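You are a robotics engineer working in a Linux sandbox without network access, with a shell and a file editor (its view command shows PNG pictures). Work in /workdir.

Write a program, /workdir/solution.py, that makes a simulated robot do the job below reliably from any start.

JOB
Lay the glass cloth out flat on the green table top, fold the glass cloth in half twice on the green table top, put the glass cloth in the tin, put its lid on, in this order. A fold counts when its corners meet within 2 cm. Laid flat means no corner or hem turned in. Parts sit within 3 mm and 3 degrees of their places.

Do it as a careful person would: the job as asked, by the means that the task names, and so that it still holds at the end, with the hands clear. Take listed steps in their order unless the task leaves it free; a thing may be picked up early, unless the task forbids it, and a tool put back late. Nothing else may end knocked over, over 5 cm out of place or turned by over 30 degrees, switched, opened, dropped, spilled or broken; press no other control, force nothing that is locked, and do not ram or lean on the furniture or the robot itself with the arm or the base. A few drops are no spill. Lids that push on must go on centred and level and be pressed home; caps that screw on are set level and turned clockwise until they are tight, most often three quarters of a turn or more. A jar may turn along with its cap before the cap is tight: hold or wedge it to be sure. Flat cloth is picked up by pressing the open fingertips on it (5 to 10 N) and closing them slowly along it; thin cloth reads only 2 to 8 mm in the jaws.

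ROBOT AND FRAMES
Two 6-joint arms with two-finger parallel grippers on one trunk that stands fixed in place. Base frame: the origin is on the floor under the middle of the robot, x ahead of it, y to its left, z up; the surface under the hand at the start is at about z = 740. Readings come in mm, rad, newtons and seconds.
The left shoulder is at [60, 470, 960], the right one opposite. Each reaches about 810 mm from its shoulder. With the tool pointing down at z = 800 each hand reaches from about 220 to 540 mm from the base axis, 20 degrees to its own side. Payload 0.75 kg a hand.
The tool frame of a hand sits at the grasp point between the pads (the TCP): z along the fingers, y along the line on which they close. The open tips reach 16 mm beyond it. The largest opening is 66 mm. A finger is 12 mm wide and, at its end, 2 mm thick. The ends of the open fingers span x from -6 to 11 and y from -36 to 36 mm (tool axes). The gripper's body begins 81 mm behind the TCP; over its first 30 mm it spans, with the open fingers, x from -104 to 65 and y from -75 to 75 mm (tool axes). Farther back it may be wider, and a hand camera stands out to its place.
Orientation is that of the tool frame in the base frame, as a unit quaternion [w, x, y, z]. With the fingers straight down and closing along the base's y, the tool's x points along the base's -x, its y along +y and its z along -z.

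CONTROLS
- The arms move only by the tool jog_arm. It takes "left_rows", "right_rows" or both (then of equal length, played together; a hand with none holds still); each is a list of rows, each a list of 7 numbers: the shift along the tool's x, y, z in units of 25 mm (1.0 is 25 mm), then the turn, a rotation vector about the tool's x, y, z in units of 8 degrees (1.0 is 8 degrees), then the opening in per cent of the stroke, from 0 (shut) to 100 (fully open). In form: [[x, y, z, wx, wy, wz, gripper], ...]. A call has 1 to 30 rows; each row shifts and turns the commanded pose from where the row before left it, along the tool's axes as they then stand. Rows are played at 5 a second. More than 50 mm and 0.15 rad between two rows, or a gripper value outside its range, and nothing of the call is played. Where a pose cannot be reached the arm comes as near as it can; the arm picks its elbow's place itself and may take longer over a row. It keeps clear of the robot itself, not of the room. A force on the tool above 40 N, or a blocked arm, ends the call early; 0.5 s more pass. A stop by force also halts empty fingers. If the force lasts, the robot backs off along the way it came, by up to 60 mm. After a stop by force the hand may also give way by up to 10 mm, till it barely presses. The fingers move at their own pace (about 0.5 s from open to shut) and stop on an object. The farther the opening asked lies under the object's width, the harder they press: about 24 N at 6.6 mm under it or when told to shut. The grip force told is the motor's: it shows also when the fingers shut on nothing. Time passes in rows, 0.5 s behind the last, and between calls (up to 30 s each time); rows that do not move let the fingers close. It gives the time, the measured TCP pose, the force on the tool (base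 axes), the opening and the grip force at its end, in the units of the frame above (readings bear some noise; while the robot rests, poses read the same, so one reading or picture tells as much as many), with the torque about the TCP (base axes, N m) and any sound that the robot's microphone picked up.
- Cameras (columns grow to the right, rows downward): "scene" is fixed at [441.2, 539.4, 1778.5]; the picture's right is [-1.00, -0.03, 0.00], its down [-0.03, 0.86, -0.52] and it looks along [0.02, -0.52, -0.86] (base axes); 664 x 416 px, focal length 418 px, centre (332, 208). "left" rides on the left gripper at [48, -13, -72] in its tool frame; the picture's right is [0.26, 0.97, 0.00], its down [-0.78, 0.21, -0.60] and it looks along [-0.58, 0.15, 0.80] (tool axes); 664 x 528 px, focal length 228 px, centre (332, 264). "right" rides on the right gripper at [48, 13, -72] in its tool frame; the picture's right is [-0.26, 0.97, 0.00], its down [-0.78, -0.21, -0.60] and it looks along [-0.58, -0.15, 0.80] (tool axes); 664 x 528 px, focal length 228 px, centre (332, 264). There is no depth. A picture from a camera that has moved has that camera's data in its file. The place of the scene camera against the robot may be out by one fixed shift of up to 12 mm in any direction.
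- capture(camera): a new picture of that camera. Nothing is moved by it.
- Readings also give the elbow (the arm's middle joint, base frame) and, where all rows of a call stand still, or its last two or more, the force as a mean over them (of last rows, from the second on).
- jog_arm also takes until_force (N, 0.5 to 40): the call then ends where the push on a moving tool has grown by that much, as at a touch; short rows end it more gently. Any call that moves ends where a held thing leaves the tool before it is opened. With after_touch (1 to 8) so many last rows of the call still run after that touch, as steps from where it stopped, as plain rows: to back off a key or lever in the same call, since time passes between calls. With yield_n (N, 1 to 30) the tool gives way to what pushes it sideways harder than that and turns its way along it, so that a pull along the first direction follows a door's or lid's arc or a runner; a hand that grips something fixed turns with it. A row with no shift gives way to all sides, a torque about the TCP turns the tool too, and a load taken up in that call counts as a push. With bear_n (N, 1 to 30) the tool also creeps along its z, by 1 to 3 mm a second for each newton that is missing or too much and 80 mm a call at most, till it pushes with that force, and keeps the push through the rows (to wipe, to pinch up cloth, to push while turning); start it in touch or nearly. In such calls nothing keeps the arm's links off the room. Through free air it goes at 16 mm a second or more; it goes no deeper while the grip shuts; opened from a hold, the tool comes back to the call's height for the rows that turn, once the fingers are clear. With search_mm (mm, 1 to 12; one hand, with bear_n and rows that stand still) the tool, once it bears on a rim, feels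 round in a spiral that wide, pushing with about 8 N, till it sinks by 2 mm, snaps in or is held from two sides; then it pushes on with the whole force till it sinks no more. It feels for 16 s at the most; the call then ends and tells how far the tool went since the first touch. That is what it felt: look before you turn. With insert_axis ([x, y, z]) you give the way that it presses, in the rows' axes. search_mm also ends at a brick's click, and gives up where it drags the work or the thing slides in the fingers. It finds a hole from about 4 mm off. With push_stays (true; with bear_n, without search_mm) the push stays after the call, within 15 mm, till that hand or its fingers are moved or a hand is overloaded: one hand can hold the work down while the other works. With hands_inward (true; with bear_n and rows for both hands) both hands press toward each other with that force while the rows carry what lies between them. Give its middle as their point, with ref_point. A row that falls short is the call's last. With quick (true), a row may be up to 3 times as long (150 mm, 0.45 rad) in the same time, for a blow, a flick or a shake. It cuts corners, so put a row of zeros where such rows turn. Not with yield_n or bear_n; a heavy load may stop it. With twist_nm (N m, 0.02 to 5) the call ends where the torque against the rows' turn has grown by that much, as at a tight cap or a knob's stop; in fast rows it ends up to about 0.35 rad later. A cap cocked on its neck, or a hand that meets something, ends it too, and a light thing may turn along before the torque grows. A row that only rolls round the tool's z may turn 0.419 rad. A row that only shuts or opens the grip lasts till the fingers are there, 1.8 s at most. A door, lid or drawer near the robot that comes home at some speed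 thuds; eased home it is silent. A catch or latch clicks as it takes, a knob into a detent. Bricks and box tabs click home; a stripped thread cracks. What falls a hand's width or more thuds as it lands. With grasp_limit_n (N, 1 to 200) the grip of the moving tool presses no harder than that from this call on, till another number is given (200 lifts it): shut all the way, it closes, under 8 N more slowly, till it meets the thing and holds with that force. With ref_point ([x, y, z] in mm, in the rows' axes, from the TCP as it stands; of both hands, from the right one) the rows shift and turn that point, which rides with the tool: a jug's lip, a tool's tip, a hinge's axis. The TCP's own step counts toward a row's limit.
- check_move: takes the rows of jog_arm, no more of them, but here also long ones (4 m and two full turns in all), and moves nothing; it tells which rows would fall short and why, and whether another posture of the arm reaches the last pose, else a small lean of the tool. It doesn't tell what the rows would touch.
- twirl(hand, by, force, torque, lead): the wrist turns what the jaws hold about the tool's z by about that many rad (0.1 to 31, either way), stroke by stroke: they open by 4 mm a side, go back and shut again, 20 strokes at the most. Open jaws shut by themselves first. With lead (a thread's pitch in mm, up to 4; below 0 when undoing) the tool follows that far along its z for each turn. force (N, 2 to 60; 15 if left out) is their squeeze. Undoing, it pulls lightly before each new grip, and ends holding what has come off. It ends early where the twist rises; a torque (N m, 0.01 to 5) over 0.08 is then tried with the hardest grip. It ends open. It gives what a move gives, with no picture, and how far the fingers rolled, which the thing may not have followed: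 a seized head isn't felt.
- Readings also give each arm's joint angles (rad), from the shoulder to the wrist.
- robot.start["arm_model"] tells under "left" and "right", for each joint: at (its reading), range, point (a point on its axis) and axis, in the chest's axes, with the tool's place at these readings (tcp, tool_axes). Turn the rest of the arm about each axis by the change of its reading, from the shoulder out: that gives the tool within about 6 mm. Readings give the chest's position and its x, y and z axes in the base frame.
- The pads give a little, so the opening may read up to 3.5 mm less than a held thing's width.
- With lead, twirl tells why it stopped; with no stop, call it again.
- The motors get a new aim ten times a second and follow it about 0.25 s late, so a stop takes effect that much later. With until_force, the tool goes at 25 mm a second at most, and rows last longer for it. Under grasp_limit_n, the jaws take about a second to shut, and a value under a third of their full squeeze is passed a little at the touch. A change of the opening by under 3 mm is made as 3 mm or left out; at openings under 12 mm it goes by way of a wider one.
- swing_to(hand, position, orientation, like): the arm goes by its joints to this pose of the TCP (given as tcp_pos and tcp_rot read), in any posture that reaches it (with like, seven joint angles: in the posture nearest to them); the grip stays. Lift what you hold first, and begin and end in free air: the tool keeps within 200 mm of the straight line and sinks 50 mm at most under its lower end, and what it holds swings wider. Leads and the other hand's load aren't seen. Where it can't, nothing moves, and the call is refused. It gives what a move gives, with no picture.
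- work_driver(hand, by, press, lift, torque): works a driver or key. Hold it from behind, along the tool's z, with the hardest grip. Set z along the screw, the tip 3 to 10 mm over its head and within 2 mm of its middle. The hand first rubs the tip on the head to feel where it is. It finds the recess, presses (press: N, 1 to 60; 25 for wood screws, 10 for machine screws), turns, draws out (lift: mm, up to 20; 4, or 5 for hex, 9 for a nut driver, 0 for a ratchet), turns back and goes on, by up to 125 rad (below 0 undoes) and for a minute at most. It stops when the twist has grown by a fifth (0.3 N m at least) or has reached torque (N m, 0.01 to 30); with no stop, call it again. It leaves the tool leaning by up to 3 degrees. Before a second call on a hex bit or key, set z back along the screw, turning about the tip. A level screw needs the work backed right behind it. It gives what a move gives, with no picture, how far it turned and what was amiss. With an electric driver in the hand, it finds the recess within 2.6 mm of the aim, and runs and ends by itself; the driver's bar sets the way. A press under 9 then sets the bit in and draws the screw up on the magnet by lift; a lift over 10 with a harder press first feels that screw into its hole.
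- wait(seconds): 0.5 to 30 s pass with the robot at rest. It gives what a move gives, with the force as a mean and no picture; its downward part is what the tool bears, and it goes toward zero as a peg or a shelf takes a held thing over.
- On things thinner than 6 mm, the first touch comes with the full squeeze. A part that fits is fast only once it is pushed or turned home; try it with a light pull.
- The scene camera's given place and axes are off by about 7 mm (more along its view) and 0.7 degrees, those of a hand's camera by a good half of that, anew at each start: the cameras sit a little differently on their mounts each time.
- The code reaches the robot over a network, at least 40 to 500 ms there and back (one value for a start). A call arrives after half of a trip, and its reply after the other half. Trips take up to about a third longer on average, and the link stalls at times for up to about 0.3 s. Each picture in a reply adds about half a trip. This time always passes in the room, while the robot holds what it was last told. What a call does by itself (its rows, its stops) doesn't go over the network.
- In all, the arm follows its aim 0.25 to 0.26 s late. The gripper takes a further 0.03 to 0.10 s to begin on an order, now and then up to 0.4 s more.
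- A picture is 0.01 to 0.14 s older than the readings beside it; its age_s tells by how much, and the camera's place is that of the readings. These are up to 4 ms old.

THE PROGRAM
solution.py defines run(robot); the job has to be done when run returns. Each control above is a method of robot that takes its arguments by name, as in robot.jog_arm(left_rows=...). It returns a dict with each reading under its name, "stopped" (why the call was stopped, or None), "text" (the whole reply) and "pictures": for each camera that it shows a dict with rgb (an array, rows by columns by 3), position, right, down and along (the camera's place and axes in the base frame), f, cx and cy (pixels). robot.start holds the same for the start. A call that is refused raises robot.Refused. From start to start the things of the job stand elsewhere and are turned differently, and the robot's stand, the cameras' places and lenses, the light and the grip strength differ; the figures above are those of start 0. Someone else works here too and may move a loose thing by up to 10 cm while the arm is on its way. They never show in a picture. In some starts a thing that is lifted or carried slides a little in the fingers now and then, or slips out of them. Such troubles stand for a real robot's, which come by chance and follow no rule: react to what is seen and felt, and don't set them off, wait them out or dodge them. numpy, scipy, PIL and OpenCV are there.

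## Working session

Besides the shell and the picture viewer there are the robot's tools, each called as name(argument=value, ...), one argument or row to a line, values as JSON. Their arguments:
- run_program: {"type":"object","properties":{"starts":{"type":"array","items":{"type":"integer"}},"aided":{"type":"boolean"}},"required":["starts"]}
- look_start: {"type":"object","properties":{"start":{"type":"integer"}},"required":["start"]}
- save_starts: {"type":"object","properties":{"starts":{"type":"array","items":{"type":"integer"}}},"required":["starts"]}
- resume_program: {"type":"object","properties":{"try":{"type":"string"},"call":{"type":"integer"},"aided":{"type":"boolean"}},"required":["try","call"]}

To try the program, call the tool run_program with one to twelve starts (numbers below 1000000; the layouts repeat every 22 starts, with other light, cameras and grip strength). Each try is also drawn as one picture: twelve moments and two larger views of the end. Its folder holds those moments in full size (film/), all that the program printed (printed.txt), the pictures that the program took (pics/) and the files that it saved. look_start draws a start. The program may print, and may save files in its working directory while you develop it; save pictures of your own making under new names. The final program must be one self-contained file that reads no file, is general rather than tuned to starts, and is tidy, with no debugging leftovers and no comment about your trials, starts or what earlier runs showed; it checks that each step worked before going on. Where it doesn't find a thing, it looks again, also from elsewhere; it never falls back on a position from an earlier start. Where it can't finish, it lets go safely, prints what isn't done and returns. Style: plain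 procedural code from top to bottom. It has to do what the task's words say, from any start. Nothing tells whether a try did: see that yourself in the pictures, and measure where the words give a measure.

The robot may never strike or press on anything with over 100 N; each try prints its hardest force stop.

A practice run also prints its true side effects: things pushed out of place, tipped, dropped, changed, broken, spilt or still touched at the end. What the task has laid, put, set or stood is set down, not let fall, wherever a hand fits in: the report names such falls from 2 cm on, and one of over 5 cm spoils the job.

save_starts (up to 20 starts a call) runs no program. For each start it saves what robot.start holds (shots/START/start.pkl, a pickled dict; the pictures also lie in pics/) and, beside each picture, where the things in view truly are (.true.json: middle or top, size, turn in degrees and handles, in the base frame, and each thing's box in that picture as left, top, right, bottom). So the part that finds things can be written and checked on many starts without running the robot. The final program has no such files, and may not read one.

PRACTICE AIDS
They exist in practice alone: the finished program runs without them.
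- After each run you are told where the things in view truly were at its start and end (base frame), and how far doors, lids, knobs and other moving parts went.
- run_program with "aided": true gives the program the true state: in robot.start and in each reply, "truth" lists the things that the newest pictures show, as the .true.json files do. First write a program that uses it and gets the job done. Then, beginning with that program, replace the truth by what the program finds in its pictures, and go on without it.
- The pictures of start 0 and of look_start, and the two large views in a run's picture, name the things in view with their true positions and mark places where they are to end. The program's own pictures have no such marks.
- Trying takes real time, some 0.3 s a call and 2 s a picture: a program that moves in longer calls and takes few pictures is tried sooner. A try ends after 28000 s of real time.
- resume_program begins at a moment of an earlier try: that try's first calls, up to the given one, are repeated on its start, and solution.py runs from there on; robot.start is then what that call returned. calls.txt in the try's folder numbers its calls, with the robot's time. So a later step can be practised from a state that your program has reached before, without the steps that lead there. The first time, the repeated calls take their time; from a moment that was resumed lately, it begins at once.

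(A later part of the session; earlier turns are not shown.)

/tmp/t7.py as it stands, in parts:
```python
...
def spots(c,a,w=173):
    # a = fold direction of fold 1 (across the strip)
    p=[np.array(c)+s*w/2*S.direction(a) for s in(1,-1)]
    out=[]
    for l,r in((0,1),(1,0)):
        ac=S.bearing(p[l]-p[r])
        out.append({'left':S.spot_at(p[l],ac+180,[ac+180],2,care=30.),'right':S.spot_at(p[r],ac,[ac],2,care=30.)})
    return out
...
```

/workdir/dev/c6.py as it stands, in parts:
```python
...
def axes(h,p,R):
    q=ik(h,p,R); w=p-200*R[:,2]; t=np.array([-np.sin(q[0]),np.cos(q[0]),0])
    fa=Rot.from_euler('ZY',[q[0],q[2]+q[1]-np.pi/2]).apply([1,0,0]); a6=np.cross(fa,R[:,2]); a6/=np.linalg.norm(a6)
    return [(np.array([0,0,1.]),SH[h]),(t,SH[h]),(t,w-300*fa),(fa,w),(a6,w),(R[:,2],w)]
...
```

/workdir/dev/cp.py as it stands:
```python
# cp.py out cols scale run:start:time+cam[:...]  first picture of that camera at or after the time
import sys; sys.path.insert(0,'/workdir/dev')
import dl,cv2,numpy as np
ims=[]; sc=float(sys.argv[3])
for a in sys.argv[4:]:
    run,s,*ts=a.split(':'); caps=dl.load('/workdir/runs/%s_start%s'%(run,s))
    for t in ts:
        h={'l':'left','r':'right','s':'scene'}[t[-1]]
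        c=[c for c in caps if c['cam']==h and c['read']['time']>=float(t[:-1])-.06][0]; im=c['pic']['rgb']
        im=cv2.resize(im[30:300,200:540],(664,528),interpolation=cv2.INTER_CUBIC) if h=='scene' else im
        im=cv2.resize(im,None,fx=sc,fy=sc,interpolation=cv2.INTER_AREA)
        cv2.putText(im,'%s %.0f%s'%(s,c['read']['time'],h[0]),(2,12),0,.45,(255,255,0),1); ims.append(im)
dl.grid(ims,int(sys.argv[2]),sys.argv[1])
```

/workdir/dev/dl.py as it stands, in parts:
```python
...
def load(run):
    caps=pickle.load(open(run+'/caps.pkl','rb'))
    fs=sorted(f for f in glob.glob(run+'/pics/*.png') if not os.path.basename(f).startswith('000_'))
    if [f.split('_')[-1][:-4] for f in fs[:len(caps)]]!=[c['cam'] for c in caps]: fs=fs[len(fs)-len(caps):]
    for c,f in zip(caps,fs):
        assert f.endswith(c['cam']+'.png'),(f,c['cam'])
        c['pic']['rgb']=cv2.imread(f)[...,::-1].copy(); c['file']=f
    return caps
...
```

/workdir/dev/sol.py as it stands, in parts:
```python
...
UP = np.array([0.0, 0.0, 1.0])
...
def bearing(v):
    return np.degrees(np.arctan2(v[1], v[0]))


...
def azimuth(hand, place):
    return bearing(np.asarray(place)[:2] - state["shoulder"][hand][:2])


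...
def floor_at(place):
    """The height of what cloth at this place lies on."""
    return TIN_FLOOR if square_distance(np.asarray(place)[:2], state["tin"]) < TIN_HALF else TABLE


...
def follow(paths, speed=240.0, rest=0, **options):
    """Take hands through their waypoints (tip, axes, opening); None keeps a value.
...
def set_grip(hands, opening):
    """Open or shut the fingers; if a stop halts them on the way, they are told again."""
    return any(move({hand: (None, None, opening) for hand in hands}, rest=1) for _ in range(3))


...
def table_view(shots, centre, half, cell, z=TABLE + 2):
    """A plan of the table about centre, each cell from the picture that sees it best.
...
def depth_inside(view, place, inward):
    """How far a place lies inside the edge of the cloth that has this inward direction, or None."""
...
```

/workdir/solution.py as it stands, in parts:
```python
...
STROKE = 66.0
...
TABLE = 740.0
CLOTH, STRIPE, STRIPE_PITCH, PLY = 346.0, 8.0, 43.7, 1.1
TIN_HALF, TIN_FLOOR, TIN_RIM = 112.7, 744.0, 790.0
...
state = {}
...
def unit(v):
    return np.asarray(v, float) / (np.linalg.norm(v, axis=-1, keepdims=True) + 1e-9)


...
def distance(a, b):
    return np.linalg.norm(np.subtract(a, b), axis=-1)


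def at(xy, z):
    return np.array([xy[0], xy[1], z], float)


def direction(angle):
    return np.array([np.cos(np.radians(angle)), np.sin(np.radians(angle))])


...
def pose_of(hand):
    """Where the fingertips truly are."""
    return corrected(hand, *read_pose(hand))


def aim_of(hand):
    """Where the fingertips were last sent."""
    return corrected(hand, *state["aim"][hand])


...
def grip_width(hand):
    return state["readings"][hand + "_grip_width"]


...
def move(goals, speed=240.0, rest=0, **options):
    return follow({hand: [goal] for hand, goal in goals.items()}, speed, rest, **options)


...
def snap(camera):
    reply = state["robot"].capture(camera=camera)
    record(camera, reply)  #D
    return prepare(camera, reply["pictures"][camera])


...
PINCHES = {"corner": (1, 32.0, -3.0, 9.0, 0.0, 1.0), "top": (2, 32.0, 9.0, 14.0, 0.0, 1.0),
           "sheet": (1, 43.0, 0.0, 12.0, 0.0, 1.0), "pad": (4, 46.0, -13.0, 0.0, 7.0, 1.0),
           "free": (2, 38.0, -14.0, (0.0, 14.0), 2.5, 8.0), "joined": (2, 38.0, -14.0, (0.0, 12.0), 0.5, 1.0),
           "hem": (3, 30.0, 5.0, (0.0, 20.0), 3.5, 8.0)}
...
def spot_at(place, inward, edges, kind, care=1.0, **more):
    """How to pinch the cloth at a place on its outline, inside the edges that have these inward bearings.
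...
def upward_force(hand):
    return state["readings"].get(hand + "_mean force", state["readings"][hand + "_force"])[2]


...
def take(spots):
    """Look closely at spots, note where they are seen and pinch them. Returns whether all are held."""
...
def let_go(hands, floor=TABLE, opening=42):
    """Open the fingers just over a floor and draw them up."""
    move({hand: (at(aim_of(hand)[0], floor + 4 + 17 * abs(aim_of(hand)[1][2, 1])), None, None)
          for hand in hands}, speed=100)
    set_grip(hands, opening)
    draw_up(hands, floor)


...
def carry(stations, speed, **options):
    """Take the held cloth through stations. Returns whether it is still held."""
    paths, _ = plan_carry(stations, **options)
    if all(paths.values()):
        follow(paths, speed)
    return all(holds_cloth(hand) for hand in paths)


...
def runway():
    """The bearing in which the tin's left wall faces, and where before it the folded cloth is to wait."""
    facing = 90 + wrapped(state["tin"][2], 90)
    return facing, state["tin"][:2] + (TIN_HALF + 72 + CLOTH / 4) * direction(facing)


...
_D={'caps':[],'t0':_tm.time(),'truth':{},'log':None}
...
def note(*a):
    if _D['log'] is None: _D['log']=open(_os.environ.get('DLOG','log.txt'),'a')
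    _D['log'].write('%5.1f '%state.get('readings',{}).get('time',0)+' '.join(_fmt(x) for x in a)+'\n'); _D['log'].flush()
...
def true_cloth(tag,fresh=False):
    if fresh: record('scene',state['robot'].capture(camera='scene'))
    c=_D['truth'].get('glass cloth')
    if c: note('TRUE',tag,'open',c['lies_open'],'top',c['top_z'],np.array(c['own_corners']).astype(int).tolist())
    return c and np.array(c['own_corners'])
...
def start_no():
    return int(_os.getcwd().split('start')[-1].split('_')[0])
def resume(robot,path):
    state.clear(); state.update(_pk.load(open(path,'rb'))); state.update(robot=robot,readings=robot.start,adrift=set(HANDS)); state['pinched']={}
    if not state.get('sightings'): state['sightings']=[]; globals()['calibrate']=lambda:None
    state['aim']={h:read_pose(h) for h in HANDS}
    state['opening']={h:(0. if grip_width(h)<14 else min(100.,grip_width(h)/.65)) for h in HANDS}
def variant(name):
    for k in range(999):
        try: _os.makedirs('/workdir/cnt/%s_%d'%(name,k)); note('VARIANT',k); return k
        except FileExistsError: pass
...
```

```bash
cd /workdir; for d in runs/0[0-4]*; do if [ -f $d/log.txt ]; then echo "$(basename $d) $(stat -c '%w' $d | cut -c12-19) $(stat -c '%y' $d/log.txt | cut -c12-19) $(head -1 $d/log.txt | cut -c1-6) $(tail -1 $d/log.txt | cut -c1-6)"; fi; done | awk '{split($1,a,"_"); c[a[1]]++; l[a[1]]=$0} END{for(k in c) print c[k], l[k]}' | sort -k2 | tail -32; grep -n -e ' 31[5-9]\.' -e ' 32[0-4]\.' runs/050_start39/calls.txt | cut -c1-140; ls runs/050_start39 | grep state; grep -e STATE -e PADBEFORE runs/050_start39/log.txt | grep -v TRUE
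```

```text
1 018_start5 20:22:34 20:23:42   2.8   35.7 
1 019_start9 20:37:38 20:52:27 221.7  268.1 
1 020_start9 20:54:11 20:57:01 221.7  275.1 
1 021_start9 20:57:40 21:00:36 221.7  267.8 
1 022_start9 21:08:25 21:19:53 225.9  424.6 
1 023_start9 21:23:34 21:31:50 221.7  339.7 
1 024_start9 21:43:13 21:47:28 225.9  282.3 
1 025_start9 21:51:52 21:57:25 227.4  305.5 
1 026_start9 22:07:15 22:09:58 226.2  260.6 
1 027_start9 22:14:05 22:28:17 226.2  425.1 
1 028_start9 22:41:56 23:00:32 226.2  506.8 
12 029_start7 23:21:41 00:04:12   3.0  632.0 
1 030_start9 00:28:18 00:34:39 221.7  340.5 
1 031_start9 00:35:28 00:43:56 221.7  358.6 
1 032_start9 00:56:57 01:02:44 221.7  306.8 
1 033_start9 01:14:28 01:24:41 221.7  374.3 
1 034_start9 01:29:04 01:46:28 325.4  675.6 
1 035_start9 01:54:13 01:58:21 325.4  381.0 
1 036_start9 01:59:19 02:04:57 325.4  390.6 
1 037_start9 02:11:41 02:17:06 325.4  394.3 
1 038_start9 02:21:17 02:27:23 325.4  492.8 
12 039_start9 02:31:28 03:09:51   0.0  651.6 
12 040_start9 03:37:38 04:10:35   0.0  568.2 
12 041_start9 04:34:10 05:12:37   0.0  638.6 
12 042_start9 05:41:52 06:18:01   3.1  705.4 
12 043_start9 06:26:47 06:48:05   3.1  443.0 
12 044_start9 07:14:24 07:46:41   3.0  551.3 
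1 045_start6 07:55:33 08:03:46 141.1  185.6 
1 046_start6 08:09:31 08:12:28 141.1  183.0 
1 047_start6 08:20:55 08:24:39 141.1  198.6 
12 048_start9 08:27:04 08:58:07   3.1  672.2 
12 049_start9 09:21:07 09:55:37   3.0  553.2 
233:233 315.0 s capture
234:234 318.1 s jog_arm
235:235 318.2 s capture
236:236 320.8 s jog_arm
237:237 320.9 s capture
238:238 323.4 s jog_arm
239:239 323.5 s capture
state_r0.pkl
state_r1.pkl
state_r10.pkl
state_r11.pkl
state_r12.pkl
state_r13.pkl
state_r14.pkl
state_r15.pkl
state_r2.pkl
state_r3.pkl
state_r4.pkl
state_r5.pkl
state_r6.pkl
state_r7.pkl
state_r8.pkl
state_r9.pkl
 27.8 STATE r0
 59.0 STATE r1
106.2 STATE r2
144.5 STATE r3
181.6 STATE r4
203.6 STATE r5
264.8 STATE r6
295.8 STATE r7
314.3 STATE r8
320.8 PAIRS PADBEFORE (3 9 9 15 16 17)
340.9 STATE r9
347.4 PAIRS PADBEFORE (3 13 14 14 16 19)
371.7 STATE r10
378.3 PAIRS PADBEFORE (3 15 17 22 23 28)
400.6 STATE r11
407.1 PAIRS PADBEFORE (3 14 16 24 25 30)
433.5 STATE r12
477.0 STATE r13
519.6 STATE r14
561.6 STATE r15
```

```bash
cd /workdir; cat dev/cq.py | head -30; python3 dev/cp.py a 3 1 049:5:358r 049:5:369r 049:9:402r 049:1:386r 049:2:467r 050:39:334r 2>&1 | tail -3
```

```text
# cq.py out cols x0 y0 x1 y1 zoom run:start:time+cam ...  cropped hand pictures
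import sys; sys.path.insert(0,'/workdir/dev')
import dl,cv2,numpy as np
x0,y0,x1,y1=map(int,sys.argv[3:7]); sc=float(sys.argv[7]); ims=[]
for a in sys.argv[8:]:
    run,s,*ts=a.split(':'); caps=dl.load('/workdir/runs/%s_start%s'%(run,s))
    for t in ts:
        h={'l':'left','r':'right','s':'scene'}[t[-1]]
        c=[c for c in caps if c['cam']==h and c['read']['time']>=float(t[:-1])-.06][0]; im=c['pic']['rgb'][y0:y1,x0:x1]
        im=cv2.resize(im,None,fx=sc,fy=sc,interpolation=cv2.INTER_CUBIC if sc>1 else cv2.INTER_AREA)
        cv2.putText(im,'%s %.0f%s'%(s,c['read']['time'],h[0]),(2,12),0,.45,(255,255,0),1); ims.append(im)
dl.grid(ims,int(sys.argv[2]),sys.argv[1])
```

View /workdir/view/a.png

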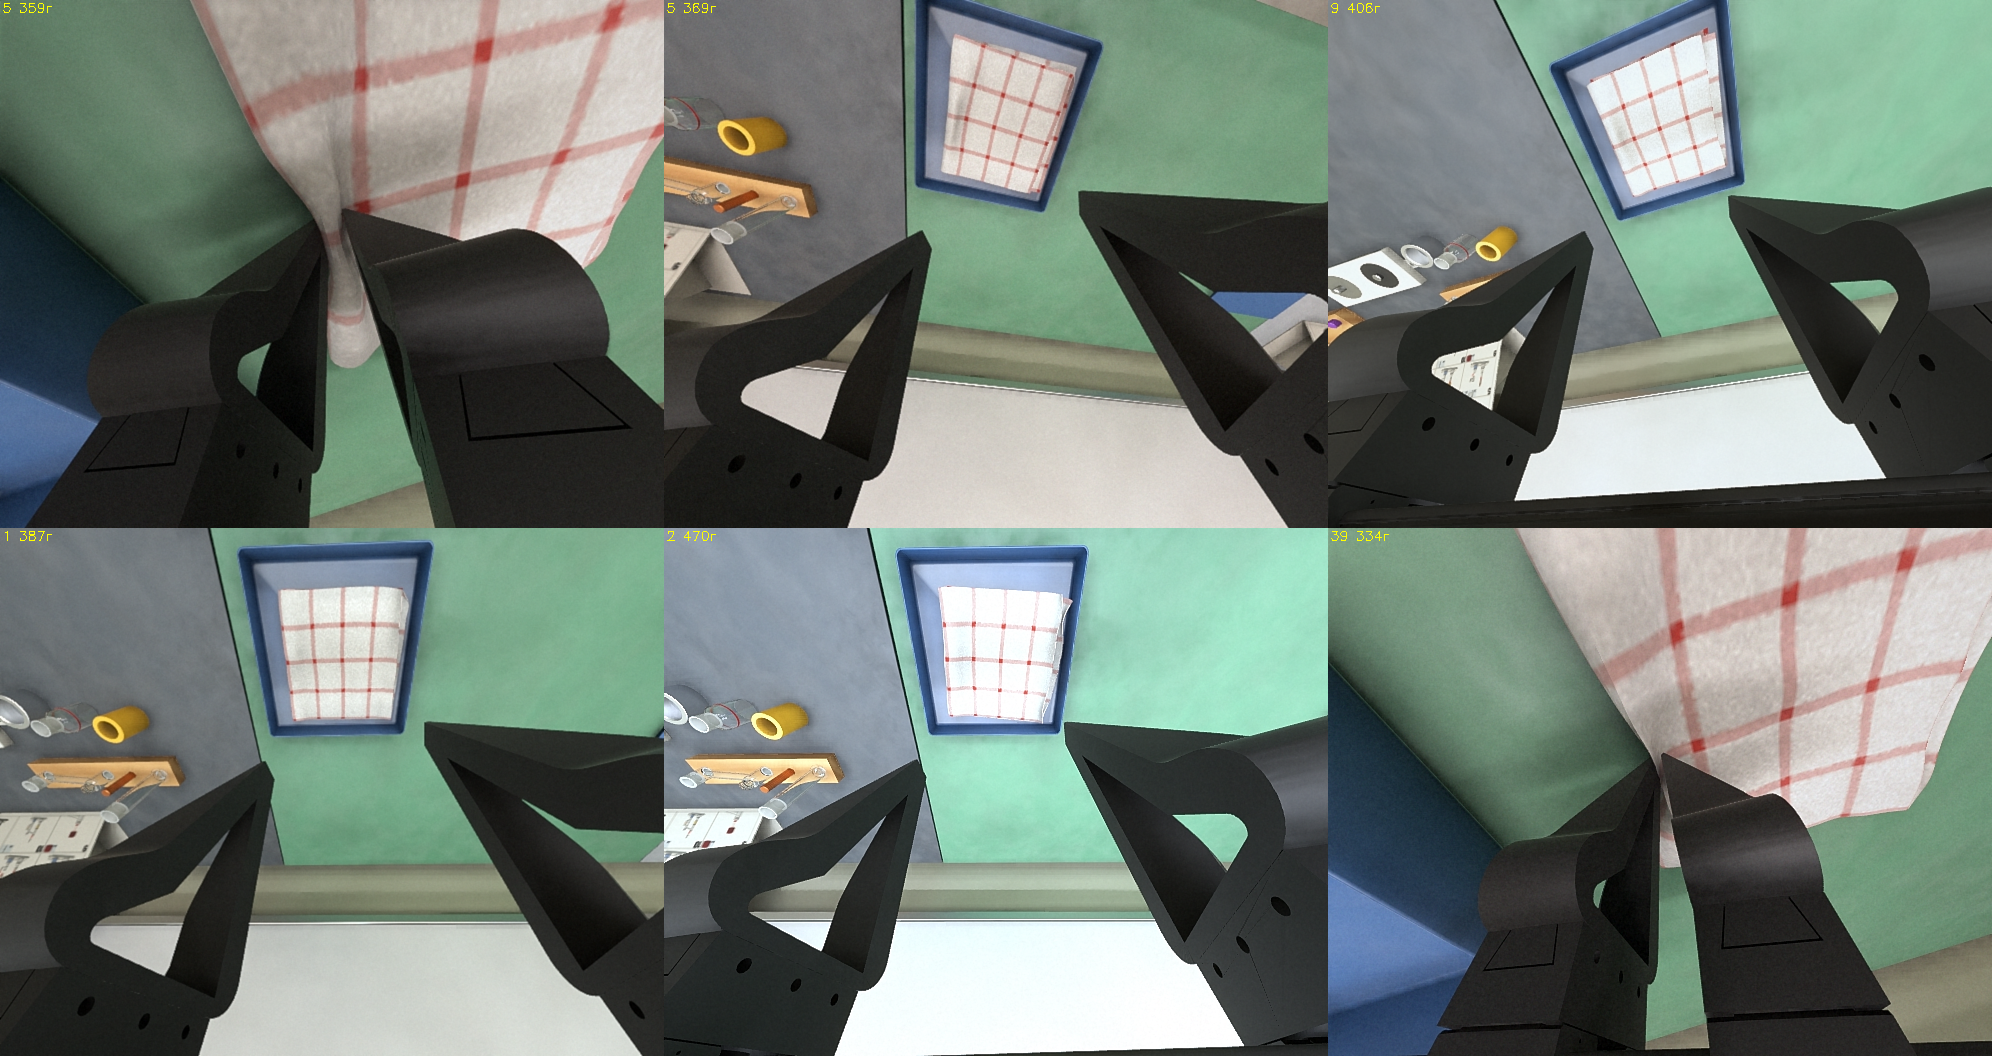

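```bash
cd /workdir; cat dev/build.sh; cat > dev/x30.py <<'EOF'

import json as _js
def lay(tag):
    c=true_cloth(tag,True)
    if c is None: return
    if 'far' not in _D:
        o=np.argsort(c[:,2]); _D['far']=CASE['low']; _D['near']=CASE['top']
    ref=c[_D['far']].mean(0)
    note('LAY',tag,'T,O',[(c[k]-ref).round().astype(int).tolist() for k in _D['near']],'lp %.0f m %.0f'%(distance(*c[_D['far']]),max(distance(a,b) for a in c for b in c)),'ref',ref,'g',grip_width('right'),'top',_D['truth']['glass cloth']['top_z'])
CASES={39:dict(state='/workdir/runs/050_start39/state_r9.pkl',place=[393.8,-194.7],inward=92,low=[0,3],top=[2,1]),
       }
_press=press
def press(places, floor=TABLE):
    if not V.get('gentle',1): return _press(places,floor)
    free = {hand: upward_force(hand) for hand in places}
    out = {hand: place - state["shoulder"][hand][:2] for hand, place in places.items()}
    spring = {hand: (np.linalg.norm(out[hand]) / 430) ** 2 for hand in places}
    depths = {hand: pose_of(hand)[0][2]-aim_of(hand)[0][2] + 1+spring[hand] for hand in places}
    for k in range(8):
        move({hand: (at(places[hand] - 0.6 * (k*1.3+2)*spring[hand] * unit(out[hand]), floor - depths[hand]), None, None)
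              for hand in places}, speed=50, rest=3)
        weak = [hand for hand in places if upward_force(hand) - free[hand] < V.get('F',4)]
        note("pressed", {hand: (pose_of(hand)[0] - at(place, TABLE), upward_force(hand) - free[hand]) for hand, place in places.items()})  #D
        if not weak:
            break
        depths.update({hand: depths[hand] + 1.3 * spring[hand] for hand in weak})
PATHS={'A':((190.7,778),(142.7,822),(92.7,820),(30,798),(-25,772),(-70.5,760),(-80.5,756)),
       'B':((190,785),(150,850),(100,868),(45,850),(0,815),(-45,778),(-72,760),(-80.5,756)),
       'C':((190,790),(160,870),(125,902),(70,895),(25,865),(-15,820),(-50,780),(-72,760),(-80.5,756))}
def run(robot):
    global V,CASE
    CASE=CASES[start_no()]; resume(robot,CASE['state'])
    plan=_js.load(open('/workdir/dev/plan.json')); V=plan['v'][variant(plan['name'])]; note('V',V)
    PINCHES['pad']=(4,V.get('open',46.),V.get('margin',-13.),0.,V.get('dip',3.5),1.)
    inward=CASE['inward']; aside=V.get('aside',0)
    spot=dict(spot_at(np.array(CASE['place'])+aside*direction(inward+90), inward, [inward], "pad", care=3.0), heading=inward + 90, aside=aside)
    lay('before')
    if not take({"right": spot}): return
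    lay('taken'); snap('right')
    if grip_width("right") < 3 * PLY: return
    facing = runway()[0]
    middle = state["tin"][:2] - spot["aside"] * direction(facing - 90)
    path=V.get('path','A'); path=PATHS[path] if isinstance(path,str) else path
    stations=[{"right": at(middle + ahead * direction(facing), z)} for ahead, z in path]
    if V.get('steps'):
        for s in stations: carry([s],V.get('speed',90),upright=False); lay('at %s'%s['right'].round())
    else: carry(stations, V.get('speed',90), upright=False); lay('in')
    let_go(["right"], TIN_FLOOR + 6, 26)
    move({'right':(at(state['tin'],1000),None,STROKE)}); snap('right'); lay('end')
EOF
cat > dev/plan.json <<'EOF'
{"name":"p1","v":[{"dip":3.5,"path":"A","steps":1},{"dip":3.5,"path":"B","steps":1},{"dip":3.5,"path":"C","steps":1}]}
EOF
dev/build.sh dev/x30.py; python3 -m py_compile solution.py
```

```text
#!/bin/bash
# build.sh [final|extra.py]
cd /workdir
if [ "$1" = final ]; then cat dev/parts/p*.py | grep -v '#D$' > solution.py
else cat dev/parts/p*.py dev/dbg.py $1 > solution.py; fi
cp solution.py dev/sol.py; python3 -c "import ast;ast.parse(open('solution.py').read())"
```

resume_program(
  try="050_start39",
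  call=236,
  aided=true,
)

```text
start 39: the program ran to its end; ended at 340 s after 16 calls; force stops 0; side effects: gc cloth is still touched; picture: runs/051_start39/film.png
truly, at the start (base frame, mm): glass cloth middle [521.0, -28.0, 761.0], its own corners [[460.0, 42.0, 741.0], [420.0, -95.0, 741.0], [561.0, -25.0, 799.0], [525.0, 73.0, 741.0]], 22% lying open; green table top top [570.0, -35.0, 740.0], turned 90.0 degrees; tin top [410.0, -380.0, 744.0], turned -90.0 degrees; tin lid middle [539.0, 260.0, 757.0], turned -39.0 degrees; tin middle [410.0, -380.0, 765.0], turned -90.0 degrees
truly, at the end (base frame, mm): glass cloth middle [383.0, -105.0, 745.0], its own corners [[297.0, -22.0, 743.0], [305.0, -16.0, 754.0], [293.0, -46.0, 745.0], [297.0, -24.0, 741.0]], 25% lying open; green table top top [570.0, -35.0, 740.0], turned 90.0 degrees; tin top [410.0, -380.0, 744.0], turned -90.0 degrees; tin lid middle [589.0, 350.0, 757.0], turned 0.0 degrees; tin middle [410.0, -380.0, 765.0], turned -90.0 degrees; tube sleeve middle [363.0, 529.0, 775.0], turned -90.0 degrees; tube sleeve middle [411.0, 529.0, 775.0], turned -90.0 degrees
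```

```bash
cd /workdir; d=$(ls -d runs/* | tail -1); echo $d; grep -v -e TRUE $d/log.txt | cut -c1-170
```

```text
runs/051_start39
320.8 VARIANT 0
320.8 V dip=3.5 path=A steps=1
320.8 LAY before T,O ((5 -6 4) (8 7 12)) lp 3 m 17 ref [298.0 -25.0 742.0] g 65.9 top 758.0
323.4   . r [404.3 -188.6 820.7] lag [10.7 -0.19 5.7] hd 2 tl 1 ro 4 F [1.40 0.40 1.70] g 65.9 w1066
324.2 corner right [393.8 -194.7] ()
326.0   . r [390.9 -183.2 757.0] lag [-2.56 0.17 -2.00] hd 2 tl -0 ro 3 F [-0.90 1.00 1.80] g 46.0 w1070
327.8   . r [393.0 -186.4 755.7] lag [-2.94 -2.87 -3.3] hd 2 tl -1 ro 3 F [-0.70 -0.20 1.50] g 46.0 w1073
327.8 landing right=[-0.38 -3.0 15.7]
329.4   . r [393.7 -186.1 742.4] lag [-1.31 -1.71 -2.85] hd 2 tl -0 ro 3 F [-0.70 -0.20 2.20] g 46.0 w1078
329.4 pressed right=([-2.27 -2.53 2.39] 0.11)
330.8   . r [393.7 -185.1 741.7] lag [-0.64 -0.14 -2.17] hd 2 tl -0 ro 3 F [0.90 0.80 4.4] g 46.0 w1084
330.8 pressed right=([-2.23 -1.49 1.70] 1.87)
332.2   . r [393.8 -185.2 741.1] lag [0.08 0.26 -1.38] hd 2 tl -0 ro 4 F [2.00 1.50 9.5] g 45.8 w1089
332.2 pressed right=([-2.14 -1.63 1.11] 6.6)
332.2 depth right 8.0
334.5   . r [394.4 -171.4 741.7] lag [1.34 -6.9 -2.45] hd 1 tl -0 ro 5 F [-2.10 -4.3 7.6] g 24.1 w1101
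336.1 LOST stopped in row 1 (right hand): the held thing left the tool; the commanded pose is now the measured one ((right [395.5 -174.5 755.9] [393.2 -168.5 757.3])) (ri
336.1   . r [395.2 -170.6 742.5] lag [0.00 0.00 0.00] hd 1 tl -0 ro 5 F [1.40 -0.20 4.3] g 12.7 w1109
337.6   . r [397.4 -167.8 747.4] lag [2.26 2.74 4.8] hd 1 tl 0 ro 6 F [1.00 0.10 5.0] g 2.90 w1117
337.6 closed right=([1.49 15.7 7.4] 2.90)
339.2   . r [393.6 -166.6 749.6] lag [-1.58 -4.0 -4.4] hd 1 tl -1 ro 5 F [-1.60 -1.80 -1.10] g 2.90 w1127
339.2 lifted (2.90)
339.2 LAY taken T,O ((-4 -23 3) (8 7 12)) lp 3 m 34 ref [297.0 -23.0 742.0] g 2.90 top 774.0
```

```bash
cd /workdir; python3 dev/cq.py a 3 130 40 560 400 1.5 051:39:324r:332r:339r 049:5:346r:352r:358r; ls runs/051_start39/film | head -20
```

```text
00_0s.png
01_24s.png
02_44s.png
03_69s.png
04_90s.png
05_119s.png
06_144s.png
07_182s.png
08_215s.png
09_270s.png
10_318s.png
11_340s.png
```

View /workdir/view/a.png

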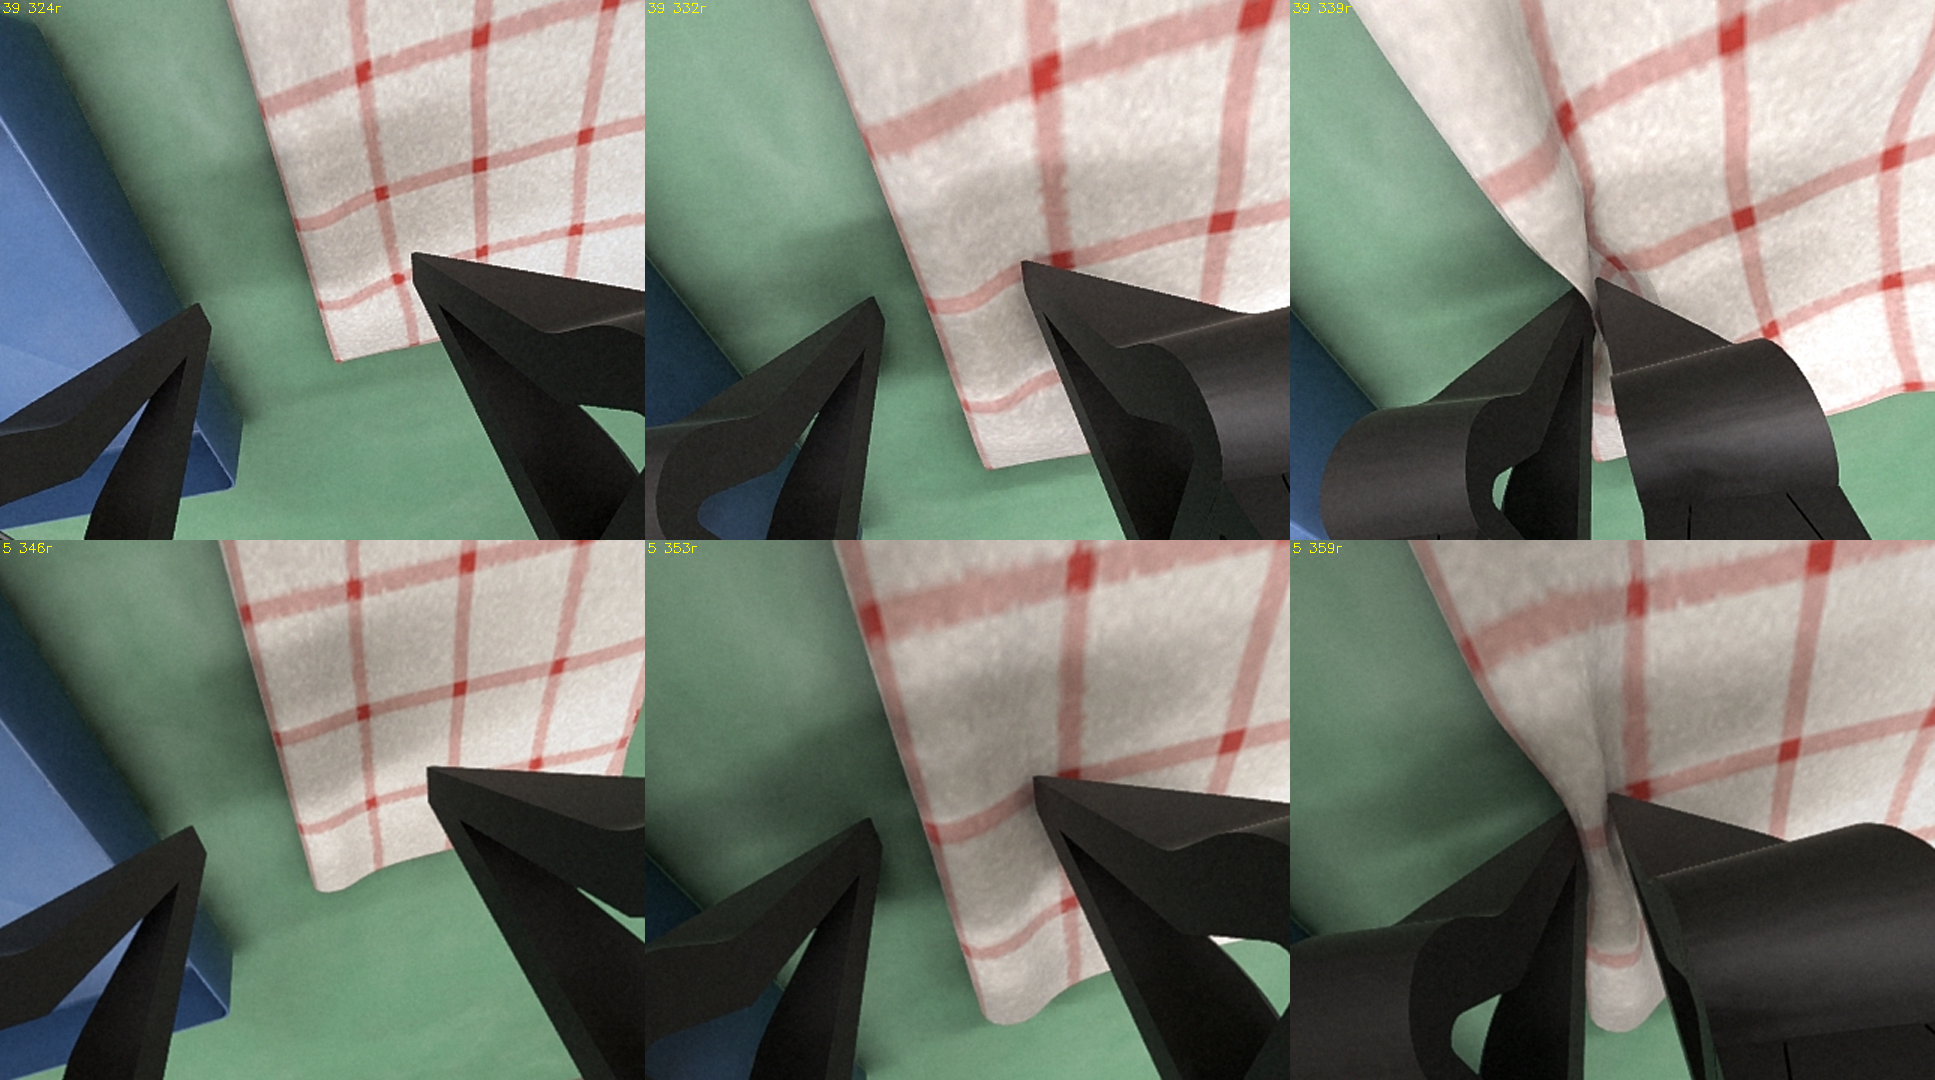

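```bash
cd /workdir; cat >> dev/x30.py <<'EOF'
def close_slowly(spots):
    (hand,spot),=spots.items()
    (tip, axes), inward = aim_of(hand), at(spot["edges"][0], 0)
    closing = at(direction(bearing(axes[:, 1])), 0)
    last=V.get('last',20.); way=(closing @ inward) * closing
    drift=V.get('drift',1.)*((spot["opening"]-last)/2+V.get('lead',5))*way
    drift=drift+(V.get('lift',0.)*max(drift[:2] @ direction(azimuth(hand, tip)), 0)-V.get('sink',0.5))*UP
    path=[]
    for share in np.linspace(0,1,int((spot["opening"]-last)/4)+1)[1:]:
        opening = spot["opening"] * (1 - share) + last * share
        roll = np.radians(spot["dip"]) * (spot["opening"] / max(opening, 28) - 1) * np.cross(inward, UP)
        path.append((tip + share * drift, cv2.Rodrigues(roll)[0] @ axes, opening))
    n=len(path)//2
    for part in ((path[:n],path[n:]) if V.get('look') else (path,)):
        if not follow({hand:part}): move({hand:part[-1]},speed=60)
        if V.get('look'): snap(hand)
    move({hand: (None, None, 14)})
    set_grip(spots, 0)
    return {hand:drift}
def landing_error(hand, spot):
    tip, inward = pose_of(hand)[0][:2], spot["edges"][0]
    note("depth", hand, depth_inside(table_view([snap(hand)], tip, 70, 0.7, floor_at(tip) + 2), tip, inward))
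    return np.zeros(2)
EOF
cat > dev/plan.json <<'EOF'
{"name":"p2","v":[{"open":66,"margin":5,"dip":0,"F":9,"path":"A","look":1},{"open":66,"margin":-8,"dip":2.8,"F":5,"path":"B","look":1}]}
EOF
dev/build.sh dev/x30.py; cat > dev/sh.sh <<'EOF'
for d in $(ls -d /workdir/runs/* | tail -$1); do echo "== $d"; grep -e ' V ' -e LAY -e pressed -e depth -e LOST -e REBITE -e closed -e ' lifted' -e EMPTY $d/log.txt | cut -c1-130; awk '/depth/{p=1} /closed/{p=0} p&&/ \. r/' $d/log.txt | cut -c1-120;  done; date
EOF
```

```text
(no output)
```

resume_program(
  try="050_start39",
  call=236,
  aided=true,
)

```text
start 39: the program ran to its end; ended at 356 s after 27 calls; force stops 0; side effects: none; picture: runs/052_start39/film.png
truly, at the start (base frame, mm): glass cloth middle [521.0, -28.0, 761.0], its own corners [[460.0, 42.0, 741.0], [420.0, -95.0, 741.0], [561.0, -25.0, 799.0], [525.0, 73.0, 741.0]], 22% lying open; green table top top [570.0, -35.0, 740.0], turned 90.0 degrees; tin top [410.0, -380.0, 744.0], turned -90.0 degrees; tin lid middle [539.0, 260.0, 757.0], turned -39.0 degrees; tin middle [410.0, -380.0, 765.0], turned -90.0 degrees
truly, at the end (base frame, mm): glass cloth middle [409.0, -406.0, 749.0], its own corners [[327.0, -317.0, 751.0], [332.0, -319.0, 759.0], [328.0, -333.0, 752.0], [328.0, -315.0, 750.0]], 24% lying open; green table top top [570.0, -35.0, 740.0], turned 90.0 degrees; tin top [410.0, -380.0, 744.0], turned -90.0 degrees; tin lid middle [589.0, 350.0, 757.0], turned 0.0 degrees; tin middle [410.0, -380.0, 765.0], turned -90.0 degrees; tube sleeve middle [363.0, 529.0, 775.0], turned -90.0 degrees; lagging sleeve middle [500.0, -748.0, 772.0], turned -90.0 degrees; fractionating column middle [605.0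, -733.0, 820.0], turned -90.0 degrees; tube sleeve middle [411.0, 529.0, 775.0], turned -90.0 degrees
```

resume_program(
  try="050_start39",
  call=236,
  aided=true,
)

```text
start 39: the program ran to its end; ended at 353 s after 27 calls; force stops 0; side effects: none; picture: runs/053_start39/film.png
truly, at the start (base frame, mm): glass cloth middle [521.0, -28.0, 761.0], its own corners [[460.0, 42.0, 741.0], [420.0, -95.0, 741.0], [561.0, -25.0, 799.0], [525.0, 73.0, 741.0]], 22% lying open; green table top top [570.0, -35.0, 740.0], turned 90.0 degrees; tin top [410.0, -380.0, 744.0], turned -90.0 degrees; tin lid middle [539.0, 260.0, 757.0], turned -39.0 degrees; tin middle [410.0, -380.0, 765.0], turned -90.0 degrees
truly, at the end (base frame, mm): glass cloth middle [406.0, -408.0, 749.0], its own corners [[320.0, -322.0, 749.0], [327.0, -320.0, 758.0], [324.0, -333.0, 753.0], [320.0, -323.0, 747.0]], 24% lying open; green table top top [570.0, -35.0, 740.0], turned 90.0 degrees; tin top [410.0, -380.0, 744.0], turned -90.0 degrees; tin lid middle [589.0, 350.0, 757.0], turned 0.0 degrees; tin middle [410.0, -380.0, 765.0], turned -90.0 degrees; tube sleeve middle [363.0, 529.0, 775.0], turned -90.0 degrees; lagging sleeve middle [500.0, -748.0, 772.0], turned -90.0 degrees; tube sleeve middle [411.0, 529.0, 775.0], turned -90.0 degrees; fractionating column middle [605.0, -733.0, 820.0], turned -90.0 degrees
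```

```bash
cd /workdir; sh dev/sh.sh 2
```

```text
== /workdir/runs/052_start39
320.8 V open=66 margin=5 dip=0 F=9 path=A look=1
320.8 LAY before T,O ((5 -6 4) (8 7 12)) lp 3 m 17 ref [298.0 -25.0 742.0] g 65.9 top 758.0
329.6 pressed right=([-2.36 -2.32 3.1] 1.92)
331.0 pressed right=([-1.98 -2.02 2.92] 3.9)
332.4 pressed right=([-1.68 -1.68 2.51] 9.1)
332.4 depth right 35.2
343.1 closed right=([-1.24 20.0 2.66] 8.0)
344.7 lifted (7.4)
344.7 LAY taken T,O ((4 -6 4) (8 7 11)) lp 3 m 17 ref [303.5 -15.0 742.0] g 7.4 top 773.0
350.4 LAY in T,O ((0 -17 2) (6 -3 8)) lp 2 m 18 ref [327.5 -316.0 750.5] g 7.4 top 781.0
355.4 LAY end T,O ((0 -17 2) (4 -3 8)) lp 2 m 18 ref [327.5 -316.0 750.5] g 65.7 top 769.0
334.3   . r [394.2 -151.8 742.6] lag [1.82 -5.6 0.18] hd 2 tl -0 ro -0 F [-2.80 -4.5 11.4] g 45.4 w40
336.3   . r [394.4 -139.9 742.6] lag [2.61 -9.1 0.38] hd 1 tl 0 ro -0 F [-2.60 -6.2 9.8] g 18.8 w50
337.3   . r [394.4 -138.3 742.8] lag [2.57 -7.5 0.67] hd 1 tl -0 ro -0 F [-1.40 -2.10 8.3] g 12.0 w61
343.1   . r [393.8 -136.7 742.7] lag [2.03 -5.8 0.49] hd 1 tl -0 ro -0 F [-1.10 -4.2 7.7] g 8.0 w125
== /workdir/runs/053_start39
320.8 V open=66 margin=-8 dip=2.80 F=5 path=B look=1
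320.8 LAY before T,O ((5 -6 4) (8 7 12)) lp 3 m 17 ref [298.0 -25.0 742.0] g 65.9 top 758.0
329.6 pressed right=([-2.40 -2.42 1.87] 0.60)
331.0 pressed right=([-2.04 -2.26 1.29] 3.5)
332.4 pressed right=([-1.96 -2.18 1.10] 8.5)
332.4 depth right 24.6
339.6 closed right=([-2.58 22.4 1.66] 8.7)
341.1 lifted (7.8)
341.1 LAY taken T,O ((5 -6 4) (8 6 12)) lp 2 m 17 ref [299.0 -27.5 742.0] g 7.8 top 774.0
347.7 LAY in T,O ((5 -11 4) (7 2 10)) lp 2 m 14 ref [320.0 -323.0 748.0] g 7.6 top 784.0
352.6 LAY end T,O ((4 -10 5) (7 2 10)) lp 2 m 14 ref [320.0 -322.5 748.0] g 65.5 top 772.0
334.2   . r [393.2 -163.4 741.3] lag [0.38 -5.8 -0.54] hd 1 tl -0 ro 4 F [-3.3 -4.8 9.9] g 43.5 w41
336.7   . r [393.2 -149.0 741.5] lag [0.94 -6.6 -0.06] hd 1 tl -0 ro 6 F [-0.90 -3.3 8.0] g 19.9 w57
338.4   . r [392.9 -145.8 741.6] lag [0.63 -3.4 0.03] hd 2 tl 0 ro 6 F [-0.10 -2.00 8.8] g 12.5 w66
339.6   . r [393.0 -145.9 741.7] lag [0.66 -3.5 0.11] hd 2 tl 0 ro 6 F [-1.20 -3.0 9.5] g 8.7 w74
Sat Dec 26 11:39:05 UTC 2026
```

```bash
cd /workdir; python3 dev/cp.py a 4 0.75 052:39:334r:336r:344r:355r 053:39:334r:336r:341r:352r; awk '$1>=337 && $1<=344' runs/052_start39/log.txt | cut -c1-150; sed -n '245,275p' runs/052_start39/calls.txt
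```

```text
337.3   . r [394.4 -138.3 742.8] lag [2.57 -7.5 0.67] hd 1 tl -0 ro -0 F [-1.40 -2.10 8.3] g 12.0 w61
343.1   . r [393.8 -136.7 742.7] lag [2.03 -5.8 0.49] hd 1 tl -0 ro -0 F [-1.10 -4.2 7.7] g 8.0 w125
343.1 closed right=([-1.24 20.0 2.66] 8.0)
245 332.4 s jog_arm
246 332.5 s capture
247 334.3 s jog_arm
248 334.4 s capture
249 336.3 s jog_arm
250 336.4 s capture
251 337.3 s jog_arm
252 343.1 s jog_arm
253 344.7 s jog_arm
254 344.8 s capture
255 344.9 s capture
256 350.4 s jog_arm
257 350.5 s capture
258 351.4 s jog_arm
259 352.6 s jog_arm
260 354.0 s jog_arm
261 355.4 s jog_arm
262 355.5 s capture
263 355.7 s capture
```

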